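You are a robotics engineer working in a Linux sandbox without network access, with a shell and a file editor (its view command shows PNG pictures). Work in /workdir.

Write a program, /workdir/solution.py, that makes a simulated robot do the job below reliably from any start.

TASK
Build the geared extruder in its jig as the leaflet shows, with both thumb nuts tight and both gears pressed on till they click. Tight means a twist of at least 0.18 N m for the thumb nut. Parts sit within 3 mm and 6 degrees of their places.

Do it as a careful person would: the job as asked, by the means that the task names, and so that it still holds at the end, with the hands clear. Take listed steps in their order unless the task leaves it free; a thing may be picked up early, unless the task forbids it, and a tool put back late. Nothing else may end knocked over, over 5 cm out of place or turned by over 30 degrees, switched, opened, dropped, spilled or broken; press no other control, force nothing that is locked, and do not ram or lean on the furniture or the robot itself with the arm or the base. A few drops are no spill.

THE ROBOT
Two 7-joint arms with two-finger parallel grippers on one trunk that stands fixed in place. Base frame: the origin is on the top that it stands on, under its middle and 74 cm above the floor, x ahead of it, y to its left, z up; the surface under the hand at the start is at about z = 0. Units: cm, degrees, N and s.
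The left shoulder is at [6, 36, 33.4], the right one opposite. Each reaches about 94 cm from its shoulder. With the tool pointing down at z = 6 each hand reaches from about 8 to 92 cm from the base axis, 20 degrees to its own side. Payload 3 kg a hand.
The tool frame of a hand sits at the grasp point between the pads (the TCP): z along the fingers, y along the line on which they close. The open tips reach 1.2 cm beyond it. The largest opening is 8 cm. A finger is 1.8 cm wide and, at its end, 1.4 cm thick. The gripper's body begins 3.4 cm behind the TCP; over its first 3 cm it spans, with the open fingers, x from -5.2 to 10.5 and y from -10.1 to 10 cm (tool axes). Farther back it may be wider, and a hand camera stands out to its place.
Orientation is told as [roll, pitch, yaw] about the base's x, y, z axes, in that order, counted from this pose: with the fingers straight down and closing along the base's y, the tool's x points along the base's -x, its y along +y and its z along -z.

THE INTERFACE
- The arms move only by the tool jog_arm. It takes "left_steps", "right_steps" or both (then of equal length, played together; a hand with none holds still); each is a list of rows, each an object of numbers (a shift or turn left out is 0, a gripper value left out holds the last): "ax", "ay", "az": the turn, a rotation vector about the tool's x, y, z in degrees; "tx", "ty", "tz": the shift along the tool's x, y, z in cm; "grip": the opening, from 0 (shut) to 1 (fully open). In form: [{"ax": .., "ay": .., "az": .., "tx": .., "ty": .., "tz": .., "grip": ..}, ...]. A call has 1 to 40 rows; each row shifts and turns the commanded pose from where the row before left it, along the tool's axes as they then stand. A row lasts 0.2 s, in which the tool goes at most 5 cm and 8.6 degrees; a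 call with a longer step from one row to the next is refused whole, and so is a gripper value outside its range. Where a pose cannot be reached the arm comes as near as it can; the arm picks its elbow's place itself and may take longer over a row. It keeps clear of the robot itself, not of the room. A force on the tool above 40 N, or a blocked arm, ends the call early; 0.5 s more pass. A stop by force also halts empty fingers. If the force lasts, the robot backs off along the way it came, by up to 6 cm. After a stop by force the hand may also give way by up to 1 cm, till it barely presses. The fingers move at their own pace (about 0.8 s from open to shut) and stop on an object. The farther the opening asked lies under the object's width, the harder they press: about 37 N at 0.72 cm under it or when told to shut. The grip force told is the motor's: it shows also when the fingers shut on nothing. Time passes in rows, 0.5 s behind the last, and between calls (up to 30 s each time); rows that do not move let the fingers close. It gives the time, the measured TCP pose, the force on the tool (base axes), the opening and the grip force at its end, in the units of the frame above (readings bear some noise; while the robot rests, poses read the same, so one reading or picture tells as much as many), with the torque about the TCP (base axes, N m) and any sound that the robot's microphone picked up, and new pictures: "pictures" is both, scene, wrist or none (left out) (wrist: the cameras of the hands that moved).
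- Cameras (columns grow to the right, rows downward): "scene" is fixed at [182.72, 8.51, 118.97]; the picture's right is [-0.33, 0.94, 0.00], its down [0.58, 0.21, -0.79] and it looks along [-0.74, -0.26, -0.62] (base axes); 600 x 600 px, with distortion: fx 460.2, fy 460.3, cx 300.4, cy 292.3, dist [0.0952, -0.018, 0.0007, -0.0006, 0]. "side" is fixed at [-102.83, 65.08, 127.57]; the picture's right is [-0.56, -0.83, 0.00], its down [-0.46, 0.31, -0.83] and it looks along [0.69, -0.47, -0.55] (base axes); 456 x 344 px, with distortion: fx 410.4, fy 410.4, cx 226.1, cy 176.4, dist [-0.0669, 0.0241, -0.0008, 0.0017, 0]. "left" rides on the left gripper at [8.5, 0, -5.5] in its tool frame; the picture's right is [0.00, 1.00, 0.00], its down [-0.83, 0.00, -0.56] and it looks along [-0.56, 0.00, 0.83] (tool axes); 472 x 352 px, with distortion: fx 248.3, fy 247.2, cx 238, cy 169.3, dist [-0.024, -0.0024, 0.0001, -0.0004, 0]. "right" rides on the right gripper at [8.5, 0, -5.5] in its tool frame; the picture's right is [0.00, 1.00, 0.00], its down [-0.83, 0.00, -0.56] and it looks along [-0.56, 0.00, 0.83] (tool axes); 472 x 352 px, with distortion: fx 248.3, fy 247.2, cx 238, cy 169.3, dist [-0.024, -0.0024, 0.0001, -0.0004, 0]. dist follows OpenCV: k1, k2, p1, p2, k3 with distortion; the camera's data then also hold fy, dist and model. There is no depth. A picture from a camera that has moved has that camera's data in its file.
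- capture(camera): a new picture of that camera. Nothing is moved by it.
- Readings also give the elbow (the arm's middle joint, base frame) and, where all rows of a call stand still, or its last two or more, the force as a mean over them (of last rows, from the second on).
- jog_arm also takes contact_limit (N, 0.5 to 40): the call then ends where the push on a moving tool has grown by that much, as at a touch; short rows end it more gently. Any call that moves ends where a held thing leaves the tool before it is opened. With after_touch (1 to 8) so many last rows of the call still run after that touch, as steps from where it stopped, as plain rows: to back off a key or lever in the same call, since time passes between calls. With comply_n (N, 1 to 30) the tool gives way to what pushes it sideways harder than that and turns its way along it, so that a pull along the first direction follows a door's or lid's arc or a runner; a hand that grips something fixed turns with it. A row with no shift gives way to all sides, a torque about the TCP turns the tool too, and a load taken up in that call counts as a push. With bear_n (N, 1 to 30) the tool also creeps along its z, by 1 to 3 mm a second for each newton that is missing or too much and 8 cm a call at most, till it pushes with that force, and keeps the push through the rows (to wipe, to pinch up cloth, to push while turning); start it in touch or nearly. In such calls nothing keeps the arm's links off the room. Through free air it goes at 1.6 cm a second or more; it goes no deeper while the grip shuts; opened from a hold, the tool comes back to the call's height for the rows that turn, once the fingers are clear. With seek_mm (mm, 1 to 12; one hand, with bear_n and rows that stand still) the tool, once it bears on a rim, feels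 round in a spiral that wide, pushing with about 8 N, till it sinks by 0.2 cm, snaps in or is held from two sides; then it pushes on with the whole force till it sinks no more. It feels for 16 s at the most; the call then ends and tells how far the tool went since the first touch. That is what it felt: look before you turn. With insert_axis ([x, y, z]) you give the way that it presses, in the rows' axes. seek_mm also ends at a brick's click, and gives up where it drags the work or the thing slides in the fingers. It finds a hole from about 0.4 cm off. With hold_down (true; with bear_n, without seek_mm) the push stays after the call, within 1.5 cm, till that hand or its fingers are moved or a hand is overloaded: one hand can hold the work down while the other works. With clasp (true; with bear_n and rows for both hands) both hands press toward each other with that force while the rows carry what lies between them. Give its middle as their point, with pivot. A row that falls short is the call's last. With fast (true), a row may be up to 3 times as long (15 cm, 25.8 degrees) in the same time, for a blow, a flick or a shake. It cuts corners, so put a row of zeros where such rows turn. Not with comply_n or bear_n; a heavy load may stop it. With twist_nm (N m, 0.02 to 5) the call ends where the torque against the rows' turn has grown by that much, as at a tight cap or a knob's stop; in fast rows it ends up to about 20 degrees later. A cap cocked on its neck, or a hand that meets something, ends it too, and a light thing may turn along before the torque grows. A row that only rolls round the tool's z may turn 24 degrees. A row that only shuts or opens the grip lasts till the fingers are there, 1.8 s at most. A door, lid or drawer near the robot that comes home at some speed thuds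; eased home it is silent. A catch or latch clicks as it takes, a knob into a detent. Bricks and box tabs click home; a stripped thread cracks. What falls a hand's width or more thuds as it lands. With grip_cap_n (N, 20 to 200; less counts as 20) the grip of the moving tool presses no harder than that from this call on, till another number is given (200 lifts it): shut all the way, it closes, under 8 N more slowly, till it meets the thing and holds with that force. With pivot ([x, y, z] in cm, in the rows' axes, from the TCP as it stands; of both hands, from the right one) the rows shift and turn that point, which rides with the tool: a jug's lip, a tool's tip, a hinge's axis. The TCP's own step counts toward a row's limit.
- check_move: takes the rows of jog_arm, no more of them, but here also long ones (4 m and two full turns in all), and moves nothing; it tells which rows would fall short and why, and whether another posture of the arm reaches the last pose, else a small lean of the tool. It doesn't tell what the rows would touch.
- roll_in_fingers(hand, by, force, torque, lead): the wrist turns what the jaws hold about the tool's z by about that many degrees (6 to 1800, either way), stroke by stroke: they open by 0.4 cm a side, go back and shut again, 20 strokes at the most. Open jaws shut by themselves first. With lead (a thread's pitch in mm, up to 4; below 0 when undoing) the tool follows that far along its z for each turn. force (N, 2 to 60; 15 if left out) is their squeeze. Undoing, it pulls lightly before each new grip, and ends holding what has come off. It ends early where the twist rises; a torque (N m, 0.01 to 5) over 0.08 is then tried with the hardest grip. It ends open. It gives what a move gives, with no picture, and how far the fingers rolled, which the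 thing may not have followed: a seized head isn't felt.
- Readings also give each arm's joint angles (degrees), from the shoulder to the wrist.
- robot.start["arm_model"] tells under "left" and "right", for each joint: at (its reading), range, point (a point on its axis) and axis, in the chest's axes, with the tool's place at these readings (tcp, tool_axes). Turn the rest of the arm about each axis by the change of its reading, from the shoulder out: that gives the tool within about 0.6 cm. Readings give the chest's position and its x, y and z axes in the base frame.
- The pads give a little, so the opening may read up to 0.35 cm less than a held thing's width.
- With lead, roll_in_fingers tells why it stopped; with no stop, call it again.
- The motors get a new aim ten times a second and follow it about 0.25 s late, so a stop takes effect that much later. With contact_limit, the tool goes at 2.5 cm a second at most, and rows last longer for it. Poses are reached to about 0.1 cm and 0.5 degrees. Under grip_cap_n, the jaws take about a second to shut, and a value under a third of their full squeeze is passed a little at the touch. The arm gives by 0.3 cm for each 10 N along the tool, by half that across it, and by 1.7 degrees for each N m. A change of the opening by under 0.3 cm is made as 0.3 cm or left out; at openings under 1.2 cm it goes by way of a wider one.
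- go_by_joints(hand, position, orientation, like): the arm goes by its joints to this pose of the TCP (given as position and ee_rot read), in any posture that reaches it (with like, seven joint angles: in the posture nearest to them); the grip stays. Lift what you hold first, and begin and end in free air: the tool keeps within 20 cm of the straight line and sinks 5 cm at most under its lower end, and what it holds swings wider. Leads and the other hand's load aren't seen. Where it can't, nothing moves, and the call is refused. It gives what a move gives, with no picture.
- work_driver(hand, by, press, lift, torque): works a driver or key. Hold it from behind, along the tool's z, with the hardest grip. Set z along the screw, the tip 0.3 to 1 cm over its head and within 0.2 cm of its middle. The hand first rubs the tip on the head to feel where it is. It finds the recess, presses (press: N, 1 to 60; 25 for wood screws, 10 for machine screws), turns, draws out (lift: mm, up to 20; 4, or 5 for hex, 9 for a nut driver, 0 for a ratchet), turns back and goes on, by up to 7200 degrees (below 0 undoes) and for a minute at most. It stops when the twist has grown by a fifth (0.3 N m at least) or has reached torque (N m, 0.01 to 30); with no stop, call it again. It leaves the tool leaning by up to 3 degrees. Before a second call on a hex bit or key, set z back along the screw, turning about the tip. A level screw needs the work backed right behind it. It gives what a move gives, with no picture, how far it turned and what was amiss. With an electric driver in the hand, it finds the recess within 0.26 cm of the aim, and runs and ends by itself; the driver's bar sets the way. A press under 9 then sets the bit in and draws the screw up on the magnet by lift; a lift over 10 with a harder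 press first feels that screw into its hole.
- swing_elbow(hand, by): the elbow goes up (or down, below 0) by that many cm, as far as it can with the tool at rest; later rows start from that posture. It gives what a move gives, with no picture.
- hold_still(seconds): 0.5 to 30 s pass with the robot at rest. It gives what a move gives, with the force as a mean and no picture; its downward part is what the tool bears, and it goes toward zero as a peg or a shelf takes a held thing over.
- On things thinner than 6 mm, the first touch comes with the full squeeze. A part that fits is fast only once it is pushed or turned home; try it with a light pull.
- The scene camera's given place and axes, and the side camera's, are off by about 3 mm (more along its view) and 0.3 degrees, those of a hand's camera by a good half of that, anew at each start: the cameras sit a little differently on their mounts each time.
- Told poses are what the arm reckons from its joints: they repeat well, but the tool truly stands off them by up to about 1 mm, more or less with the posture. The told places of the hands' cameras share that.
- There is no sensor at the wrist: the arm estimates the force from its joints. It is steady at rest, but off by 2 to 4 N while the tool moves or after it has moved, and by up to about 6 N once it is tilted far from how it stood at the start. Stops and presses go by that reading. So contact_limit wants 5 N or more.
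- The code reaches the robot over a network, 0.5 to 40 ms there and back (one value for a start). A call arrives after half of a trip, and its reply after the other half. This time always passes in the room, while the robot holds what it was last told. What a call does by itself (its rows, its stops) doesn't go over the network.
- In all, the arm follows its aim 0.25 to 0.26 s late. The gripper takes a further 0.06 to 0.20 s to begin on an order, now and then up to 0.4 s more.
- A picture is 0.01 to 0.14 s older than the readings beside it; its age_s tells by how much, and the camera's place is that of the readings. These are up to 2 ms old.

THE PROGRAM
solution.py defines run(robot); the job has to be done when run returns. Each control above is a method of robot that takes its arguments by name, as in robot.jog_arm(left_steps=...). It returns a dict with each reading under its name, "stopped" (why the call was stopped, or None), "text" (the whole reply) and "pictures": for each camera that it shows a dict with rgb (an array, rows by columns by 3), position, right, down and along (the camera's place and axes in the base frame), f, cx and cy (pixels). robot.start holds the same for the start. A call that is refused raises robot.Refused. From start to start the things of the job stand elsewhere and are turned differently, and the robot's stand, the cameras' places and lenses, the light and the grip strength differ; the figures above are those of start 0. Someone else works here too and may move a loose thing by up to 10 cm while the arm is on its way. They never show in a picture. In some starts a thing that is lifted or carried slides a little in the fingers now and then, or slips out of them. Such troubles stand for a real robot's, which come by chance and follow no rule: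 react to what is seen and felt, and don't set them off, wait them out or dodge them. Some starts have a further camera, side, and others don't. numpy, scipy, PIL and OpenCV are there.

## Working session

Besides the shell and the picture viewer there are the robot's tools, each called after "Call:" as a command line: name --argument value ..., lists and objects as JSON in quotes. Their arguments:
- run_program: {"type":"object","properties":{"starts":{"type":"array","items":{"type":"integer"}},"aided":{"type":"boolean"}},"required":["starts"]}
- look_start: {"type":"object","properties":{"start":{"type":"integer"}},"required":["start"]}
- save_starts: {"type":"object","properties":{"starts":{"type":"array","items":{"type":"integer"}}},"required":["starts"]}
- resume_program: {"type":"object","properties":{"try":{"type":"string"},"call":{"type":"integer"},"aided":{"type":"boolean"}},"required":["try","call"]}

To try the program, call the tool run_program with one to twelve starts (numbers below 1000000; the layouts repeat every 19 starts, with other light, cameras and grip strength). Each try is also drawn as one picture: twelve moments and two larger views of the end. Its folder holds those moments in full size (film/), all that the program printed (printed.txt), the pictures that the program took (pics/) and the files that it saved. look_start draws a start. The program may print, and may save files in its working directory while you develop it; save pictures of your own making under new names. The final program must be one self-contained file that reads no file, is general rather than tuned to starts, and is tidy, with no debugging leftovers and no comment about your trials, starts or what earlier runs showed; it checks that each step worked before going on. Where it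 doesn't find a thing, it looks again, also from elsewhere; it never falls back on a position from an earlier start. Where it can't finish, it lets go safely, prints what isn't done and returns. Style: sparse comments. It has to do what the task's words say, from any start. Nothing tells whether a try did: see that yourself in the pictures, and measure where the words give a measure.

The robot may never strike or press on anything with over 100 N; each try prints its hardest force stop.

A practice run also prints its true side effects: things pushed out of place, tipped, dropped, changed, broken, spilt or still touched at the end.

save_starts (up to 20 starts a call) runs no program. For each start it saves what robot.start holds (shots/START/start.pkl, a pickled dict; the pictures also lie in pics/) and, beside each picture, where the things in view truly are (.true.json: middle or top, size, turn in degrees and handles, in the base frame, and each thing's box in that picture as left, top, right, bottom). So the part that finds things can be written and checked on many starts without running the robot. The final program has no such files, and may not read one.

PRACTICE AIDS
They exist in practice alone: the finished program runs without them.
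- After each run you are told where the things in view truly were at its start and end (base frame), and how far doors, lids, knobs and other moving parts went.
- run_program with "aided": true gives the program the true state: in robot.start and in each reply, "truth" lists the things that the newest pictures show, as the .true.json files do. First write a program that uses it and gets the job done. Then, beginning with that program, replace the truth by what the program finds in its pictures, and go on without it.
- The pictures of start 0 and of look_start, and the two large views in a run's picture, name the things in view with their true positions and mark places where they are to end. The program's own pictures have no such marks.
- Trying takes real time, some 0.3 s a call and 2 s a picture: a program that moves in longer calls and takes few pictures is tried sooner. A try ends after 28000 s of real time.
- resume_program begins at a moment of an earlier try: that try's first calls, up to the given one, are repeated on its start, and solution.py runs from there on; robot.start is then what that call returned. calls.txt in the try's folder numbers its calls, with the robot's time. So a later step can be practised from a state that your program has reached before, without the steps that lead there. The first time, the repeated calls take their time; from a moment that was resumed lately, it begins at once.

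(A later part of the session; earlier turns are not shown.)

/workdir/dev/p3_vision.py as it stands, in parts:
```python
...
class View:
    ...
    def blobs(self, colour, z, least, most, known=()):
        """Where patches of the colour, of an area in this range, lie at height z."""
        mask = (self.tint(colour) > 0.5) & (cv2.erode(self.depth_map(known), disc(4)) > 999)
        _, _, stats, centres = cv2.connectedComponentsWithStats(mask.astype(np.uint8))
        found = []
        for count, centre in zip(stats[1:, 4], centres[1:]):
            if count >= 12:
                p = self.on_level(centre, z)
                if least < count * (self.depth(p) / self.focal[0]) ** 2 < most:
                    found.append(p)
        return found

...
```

View /tmp/a.png

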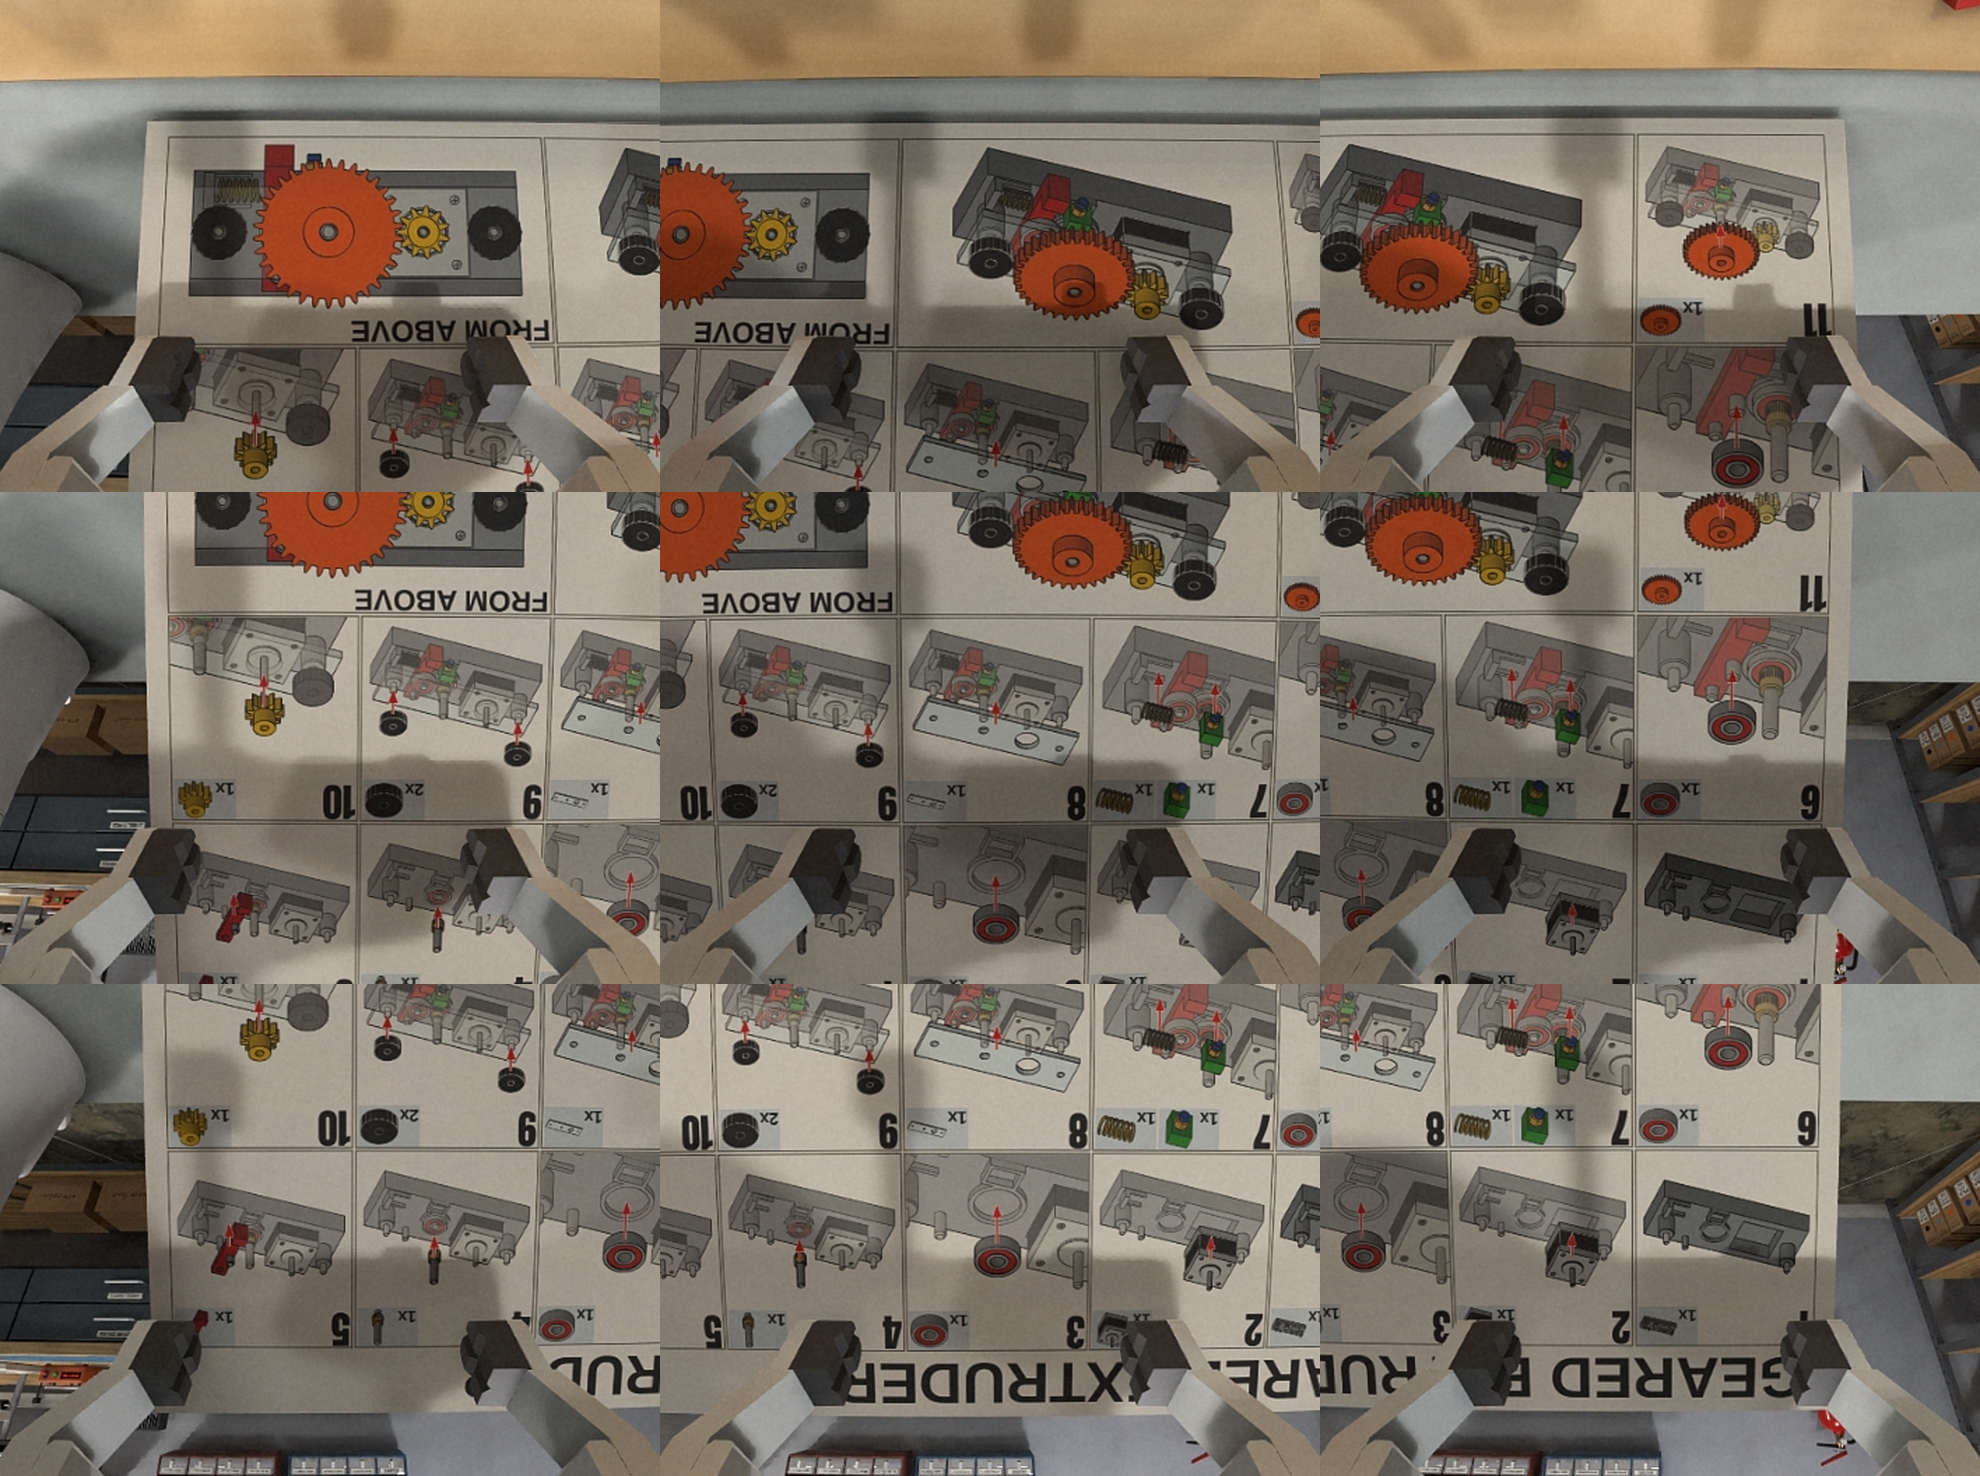

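```bash
cd /workdir; sed -i 's/            if count >= 12:/            if count >= 12 and self.shows(centre, 5):/' dev/p3_vision.py; (python3 dev/tv.py 4 8 9 11 13 > /tmp/o1 2>&1 &  python3 dev/tv.py 3 5 7 16 15 > /tmp/o2 2>&1; wait); cat /tmp/o1 /tmp/o2
```

```text
START 4 frame 0.54 [47.15  6.    0.8 ] [47.33  6.07  0.28] 0.05 mount [-0.05 -0.12  0.33] [-0.06  0.15  0.13] t 1.6 noise 4.0
   leaflet [1.7 9.6] 0; large 0.69 e0.7; idler 0.67 e0.8 y0; filament 0.67 e1.0 y4; bearing 0.76 e0.8; bearing 0.74 e0.7; drive 0.54 e0.8; small 0.72 e0.8 t7/0; spring 0.65 e0.6 y-2 t28/0; cover 0.43 e0.7 y0; motor 0.60 e28.5 y26 t16/0; thumb 0.77 e0.8; thumb 0.60 e1.4 t21/0 t 26.2
START 8 frame 0.49 [47.3   5.77  0.8 ] [47.49  5.93  0.53] -0.18 mount [ 0.01 -0.01 -0.04] [-0.22  0.18  0.1 ] t 1.5 noise 4.2
   leaflet [0.9 9.5] -0; large 0.60 e0.5; idler 0.75 e0.4 y0; filament 0.62 e0.5 y1; bearing 0.72 e0.4; bearing 0.67 e0.4; drive 0.45 e0.5; small 0.62 e0.5 t7/0; spring 0.58 e0.4 y6 t16/0; cover 0.36 e0.4 y-0; motor 0.57 e0.3 y-2; thumb 0.79 e0.5; thumb 0.79 e0.5 t 17.7
START 9 frame 0.46 [47.74  5.86  0.8 ] [47.8   6.07  0.81] -0.07 mount [ 0.13 -0.06 -0.01] [-0.26  0.11  0.05] t 1.4 noise 4.9
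   leaflet [2.2 9.7] 0; large 0.59 e0.2; idler 0.69 e0.3 y-1 t7/0; filament 0.63 e0.3 y-5 t7/0; bearing 0.65 e0.2; bearing 0.61 e0.2; drive 0.41 e0.4; small 0.62 e0.2; spring 0.69 e0.2 y1 t31/169; cover 0.68 e17.2 y-180 t14/0; motor 0.52 e0.4 y0 t7/0; thumb 0.78 e0.1; thumb 0.77 e0.2 t 33.2
START 11 frame 0.45 [47.69  5.7   0.8 ] [47.79  5.9   0.77] -0.0 mount [ 0.07 -0.06 -0.33] [-0.29  0.09 -0.02] t 1.4 noise 3.9
   leaflet [-0.2  9.4] 0; large 0.54 e0.2; idler 0.67 e0.3 y-1; filament 0.59 e0.2 y7 t7/0; bearing 0.69 e0.2; bearing 0.63 e0.3; drive 0.39 e0.4; small 0.59 e0.3 t7/0; spring 0.44 e0.5 y-1; cover 0.31 e0.3 y0; motor 0.51 e0.2 y3 t7/0; thumb 0.78 e0.2; thumb 0.77 e0.3 t 26.1
START 13 frame 0.50 [42.71  5.86  0.8 ] [42.8   5.99  0.82] 0.08 mount [ 0.09 -0.09  0.11] [-0.11  0.07  0.05] t 1.4 noise 4.3
   leaflet [-0.1  9.5] -0; large 0.63 e0.2; idler 0.70 e0.2 y1; filament 0.64 e0.3 y4 t7/0; bearing 0.69 e0.2; bearing 0.68 e0.1; drive 0.43 e0.2; small 0.69 e0.2; spring 0.53 e0.1 y-1 t45/19; cover 0.40 e0.2 y0; motor 0.65 e0.9 y-3; thumb 0.80 e0.1; thumb 0.80 e0.2 t 17.7
START 3 frame 0.52 [47.91  5.72  0.8 ] [47.78  5.92  0.68] -0.37 mount [ 0.07 -0.07  0.07] [ 0.07  0.08 -0.04] t 1.7 noise 3.8
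   leaflet [0.5 9.4] -0; large 0.66 e1.0 t14/13; idler 0.70 e0.2 y-3; filament 0.61 e0.2 y3; bearing 0.76 e0.3; bearing 0.66 e0.4; drive 0.43 e0.4; small 0.59 e0.2 t7/0; spring 0.56 e0.2 y-3 t14/0; cover 0.38 e0.3 y-0; motor 0.60 e0.8 y0 t7/0; thumb 0.81 e0.3 t7/0; thumb 0.76 e0.3 t 22.5
START 5 frame 0.46 [47.44  5.89  0.8 ] [47.59  6.06  0.78] -0.15 mount [ 0.04 -0.09  0.33] [-0.16  0.07  0.01] t 1.5 noise 4.4
   leaflet [-0.4  9.6] -0; large 0.68 e0.2; idler 0.70 e0.2 y-0 t16/19; filament 0.58 e0.2 y12 t10/0; bearing 0.72 e0.2; bearing 0.67 e0.2; drive 0.41 e0.2; small 0.65 e0.2; spring 0.62 e0.2 y2 t41/15; cover 0.38 e0.2 y-0; motor 0.63 e0.2 y-1; thumb 0.81 e0.1; thumb 0.77 e0.1 t 18.1
START 7 frame 0.52 [47.7   5.98  0.8 ] [47.76  6.13  0.79] -0.0 mount [ 0.16 -0.14  0.21] [-0.23  0.05  0.05] t 1.6 noise 3.3
   leaflet [2.2 9.8] -0; large 0.71 e0.3; idler 0.64 e0.2 y-3; filament 0.66 e0.4 y-0 t14/0; bearing 0.74 e0.2; bearing 0.69 e0.3; drive 0.45 e0.2; small 0.70 e0.4 t7/0; spring 0.56 e0.1 y-2 t7/0; cover 0.40 e0.2 y0; motor 0.44 e0.6 y-2 t0/13; thumb 0.81 e0.1 t7/0; thumb 0.78 e0.2 t7/0 t 18.6
START 16 frame 0.52 [47.67  5.95  0.8 ] [47.65  6.04  0.81] -0.13 mount [-0.   -0.13 -0.35] [-0.23  0.1  -0.02] t 1.4 noise 3.6
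   leaflet [-1.1 10.2] -1; large 0.63 e0.1; idler 0.72 e0.3 y0 t14/15; filament 0.69 e0.2 y6 t10/0; bearing 0.73 e0.1; bearing 0.67 e0.2; drive 0.43 e0.2; small 0.60 e0.2; spring 0.61 e0.2 y-10 t31/11; cover 0.40 e0.1 y-0; motor 0.56 e0.3 y4; thumb 0.83 e0.2 t14/0; thumb 0.74 e0.2 t7/0 t 22.2
START 15 frame 0.54 [47.65  6.03  0.8 ] [47.61  6.03  0.69] -0.09 mount [-0.04 -0.17 -0.08] [-0.19  0.08 -0.07] t 1.4 noise 4.2
   leaflet [ 2.5 10.1] 0; large 0.65 e0.3; idler 0.54 e0.5 y2 t14/40; filament 0.69 e0.1 y4; bearing 0.74 e0.2; bearing 0.71 e0.2; drive 0.47 e0.3; small 0.70 e0.2; spring 0.55 e0.1 y2 t14/0; cover 0.40 e0.2 y-0; motor 0.57 e0.2 y2 t7/0; thumb 0.81 e0.3; thumb 0.81 e0.1 t 20.9
```

```bash
cd /workdir; ls; ls dev; wc -l dev/*.py; cat dev/p1_geom.py
```

```text
dev
pics
runs
shots
solution.py
start0
fitshape.py
lib0.py
mont.py
p1_geom.py
p2_kit.py
p3_vision.py
p4_world.py
t1.py
t2.py
t3.py
t4.py
tv.py
util.py
   72 dev/fitshape.py
   37 dev/lib0.py
    9 dev/mont.py
  184 dev/p1_geom.py
  218 dev/p2_kit.py
  297 dev/p3_vision.py
   96 dev/p4_world.py
   12 dev/t1.py
   38 dev/t2.py
   31 dev/t3.py
   14 dev/t4.py
   28 dev/tv.py
   30 dev/util.py
 1066 total
"""Builds the geared extruder in its jig, guided by the two wrist cameras. Units: cm, degrees, N."""
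import cv2
import numpy as np
from scipy.spatial.transform import Rotation

EX, EY, EZ = np.eye(3)
DOWN = np.diag([-1.0, 1.0, -1.0])


# ---------------------------------------------------------------- poses

def rot(vector):
    return Rotation.from_rotvec(np.asarray(vector, float), degrees=True).as_matrix()


def rotvec(R):
    return Rotation.from_matrix(R[:3, :3]).as_rotvec(degrees=True)


def pose(p=(0, 0, 0), R=None, yaw=0.0):
    T = np.eye(4)
    T[:3, :3] = rot(EZ * yaw) if R is None else R
    T[:3, 3] = p
    return T


def inv(T):
    return pose(-T[:3, :3].T @ T[:3, 3], T[:3, :3].T)


def apply(T, points):
    return np.asarray(points, float) @ T[:3, :3].T + T[:3, 3]


def shifted(T, shift):
    return pose(T[:3, 3] + shift, T[:3, :3])


def norm(v):
    return np.linalg.norm(v, axis=-1)


def unit(v):
    return v / np.maximum(norm(v)[..., None], 1e-9)


def wrap(angle, period=360.0):
    return (angle + period / 2) % period - period / 2


def yaw_of(T):
    return np.degrees(np.arctan2(T[1, 0] - T[0, 1], T[0, 0] + T[1, 1]))


def angle_between(a, b):
    return np.degrees(np.arctan2(norm(np.cross(a, b)), np.dot(a, b)))


def swing(a, b):
    """The shortest rotation that takes direction a to direction b."""
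    return rot(unit(np.cross(a, b) + 1e-8 * EX) * angle_between(a, b))


def blend(A, B, s):
    return pose(A[:3, 3] + s * (B[:3, 3] - A[:3, 3]), A[:3, :3] @ rot(s * rotvec(inv(A) @ B)))


# ---------------------------------------------------------------- shapes

def circle(radius, n, x=0.0, y=0.0, phase=0.0):
    a = np.radians(phase) + np.arange(n) * 2 * np.pi / n
    return np.c_[x + radius * np.cos(a), y + radius * np.sin(a)]


def rectangle(x0, x1, y0, y1):
    return np.array([[x0, y0], [x1, y0], [x1, y1], [x0, y1]], float)


def level(outline, z):
    return np.c_[outline, np.full(len(outline), z)]


class Shape:
    """A union of convex solids, with the edges by which a camera sees it."""

    def __init__(self, spacing=0.15):
        self.spacing = spacing
        self.solids, self.tinted, self.barrels, self.starts = [], [], [], []
        self.points = self.tangents = self.normals = self.corners = self.wire = np.zeros((0, 3))
        self.offsets = np.zeros(0)

    def _edge(self, points, tangents):
        self.points = np.r_[self.points, points]
        self.tangents = np.r_[self.tangents, np.broadcast_to(unit(tangents), points.shape)]

    def _run(self, a, b):
        n = max(1, int(norm(b - a) / self.spacing + 0.37))
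        return a + (b - a) * ((np.arange(n) + 0.8) / (n + 0.6))[:, None]

    def line(self, a, b):
        a, b = np.asarray(a, float), np.asarray(b, float)
        self._edge(self._run(a, b), b - a)

    def loop(self, corners):
        for a, b in zip(corners, np.roll(corners, -1, 0)):
            self.line(a, b)

    def ring(self, radius, z, x=0.0, y=0.0, at=np.eye(4)):
        n = max(8, int(2 * np.pi * radius / self.spacing + 0.37))
        points = apply(at, level(circle(radius, n, x, y), z))
        self._edge(points, np.roll(points, -1, 0) - np.roll(points, 1, 0))

    def prism(self, outline, z0, z1, at=np.eye(4), edges="tbs", tint=False):
        """Edges: t(op), b(ottom), s(ides). A tinted solid has the colour that marks the part."""
        low, high = apply(at, level(outline, z0)), apply(at, level(outline, z1))
        up = at[:3, 2]
        normals = np.r_[unit(np.cross(np.roll(low, -1, 0) - low, up)), [up, -up]]
        offsets = np.sum(normals * np.r_[low, high[:1], low[:1]], 1)
        self.solids.append((normals, offsets, np.r_[low, high]))
        self.tinted.append(tint)
        self.starts.append(len(self.normals))
        self.normals, self.offsets = np.r_[self.normals, normals], np.r_[self.offsets, offsets]
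        self.corners = np.r_[self.corners, low, high]
        ends = zip(np.r_[high, high], np.r_[np.roll(high, 1, 0), low])
        self.wire = np.concatenate([self.wire] + [np.linspace(a, b, 2 + int(norm(b - a) / 0.4)) for a, b in ends])
        self.wire = self.wire[np.unique(np.round(self.wire / 0.15), axis=0, return_index=True)[1]]
        if "t" in edges:
            self.loop(high)
        if "b" in edges:
            self.loop(low)
        if "s" in edges:
            for a, b in zip(low, high):
                self.line(a, b)

    def box(self, x0, x1, y0, y1, z0, z1, **options):
        self.prism(rectangle(x0, x1, y0, y1), z0, z1, **options)

    def cylinder(self, radius, z0, z1, x=0.0, y=0.0, at=np.eye(4), edges="tbs", tint=False):
        self.prism(circle(radius, 12 if radius < 0.7 else 24, x, y), z0, z1, at, "", tint)
        if "t" in edges:
            self.ring(radius, z1, x, y, at)
        if "b" in edges:
            self.ring(radius, z0, x, y, at)
        if "s" in edges:
            self.barrels.append((self._run(*apply(at, [[x, y, z0], [x, y, z1]])), at[:3, 2], radius))

    def edges_from(self, eye):
        points, tangents = [self.points], [self.tangents]
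        for core, axis, radius in self.barrels:
            out = eye - core[0]
            out = out - axis * (out @ axis)
            c = min(radius / max(norm(out), 1e-6), 1.0)
            for side in (1, -1):
                points.append(core + radius * (c * unit(out) + side * np.sqrt(1 - c * c) * np.cross(axis, unit(out))))
                tangents.append(np.broadcast_to(axis, core.shape))
        return np.concatenate(points), np.concatenate(tangents)

    def hides(self, points, eye, grow=-0.015):
        room = self.offsets + grow - points @ self.normals.T
        rate = (eye - points) @ self.normals.T
        t = room / np.where(np.abs(rate) < 1e-9, 1e-9, rate)
        enter = np.maximum.reduceat(np.where(rate <= -1e-9, t, 0), self.starts, 1)
        leave = np.minimum.reduceat(np.where(rate > -1e-9, t, 1), self.starts, 1)
        return (enter.clip(0) < leave.clip(None, 1)).any(1)

    def cast(self, eye, rays, solid=None):
        """How far along each ray each solid (or the given one) is met; infinite where it is missed."""
        normals, offsets, starts = (self.normals, self.offsets, self.starts) if solid is None else (*solid[:2], [0])
        rate = rays @ normals.T
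        t = (offsets - normals @ eye) / np.where(np.abs(rate) < 1e-9, 1e-9, rate)
        enter = np.maximum.reduceat(np.where(rate <= -1e-9, t, 0), starts, -1)
        leave = np.minimum.reduceat(np.where(rate > -1e-9, t, np.inf), starts, -1)
        return np.where((enter < leave) & (enter > 0), enter, np.inf)

    def distance(self, points):
        """About how far each point is outside the shape; below zero inside it."""
        return np.maximum.reduceat(points @ self.normals.T - self.offsets, self.starts, -1).min(-1)

    def middle(self):
        return (self.corners.min(0) + self.corners.max(0)) / 2

    def radius(self):
        return norm(self.corners - self.middle()).max()
```

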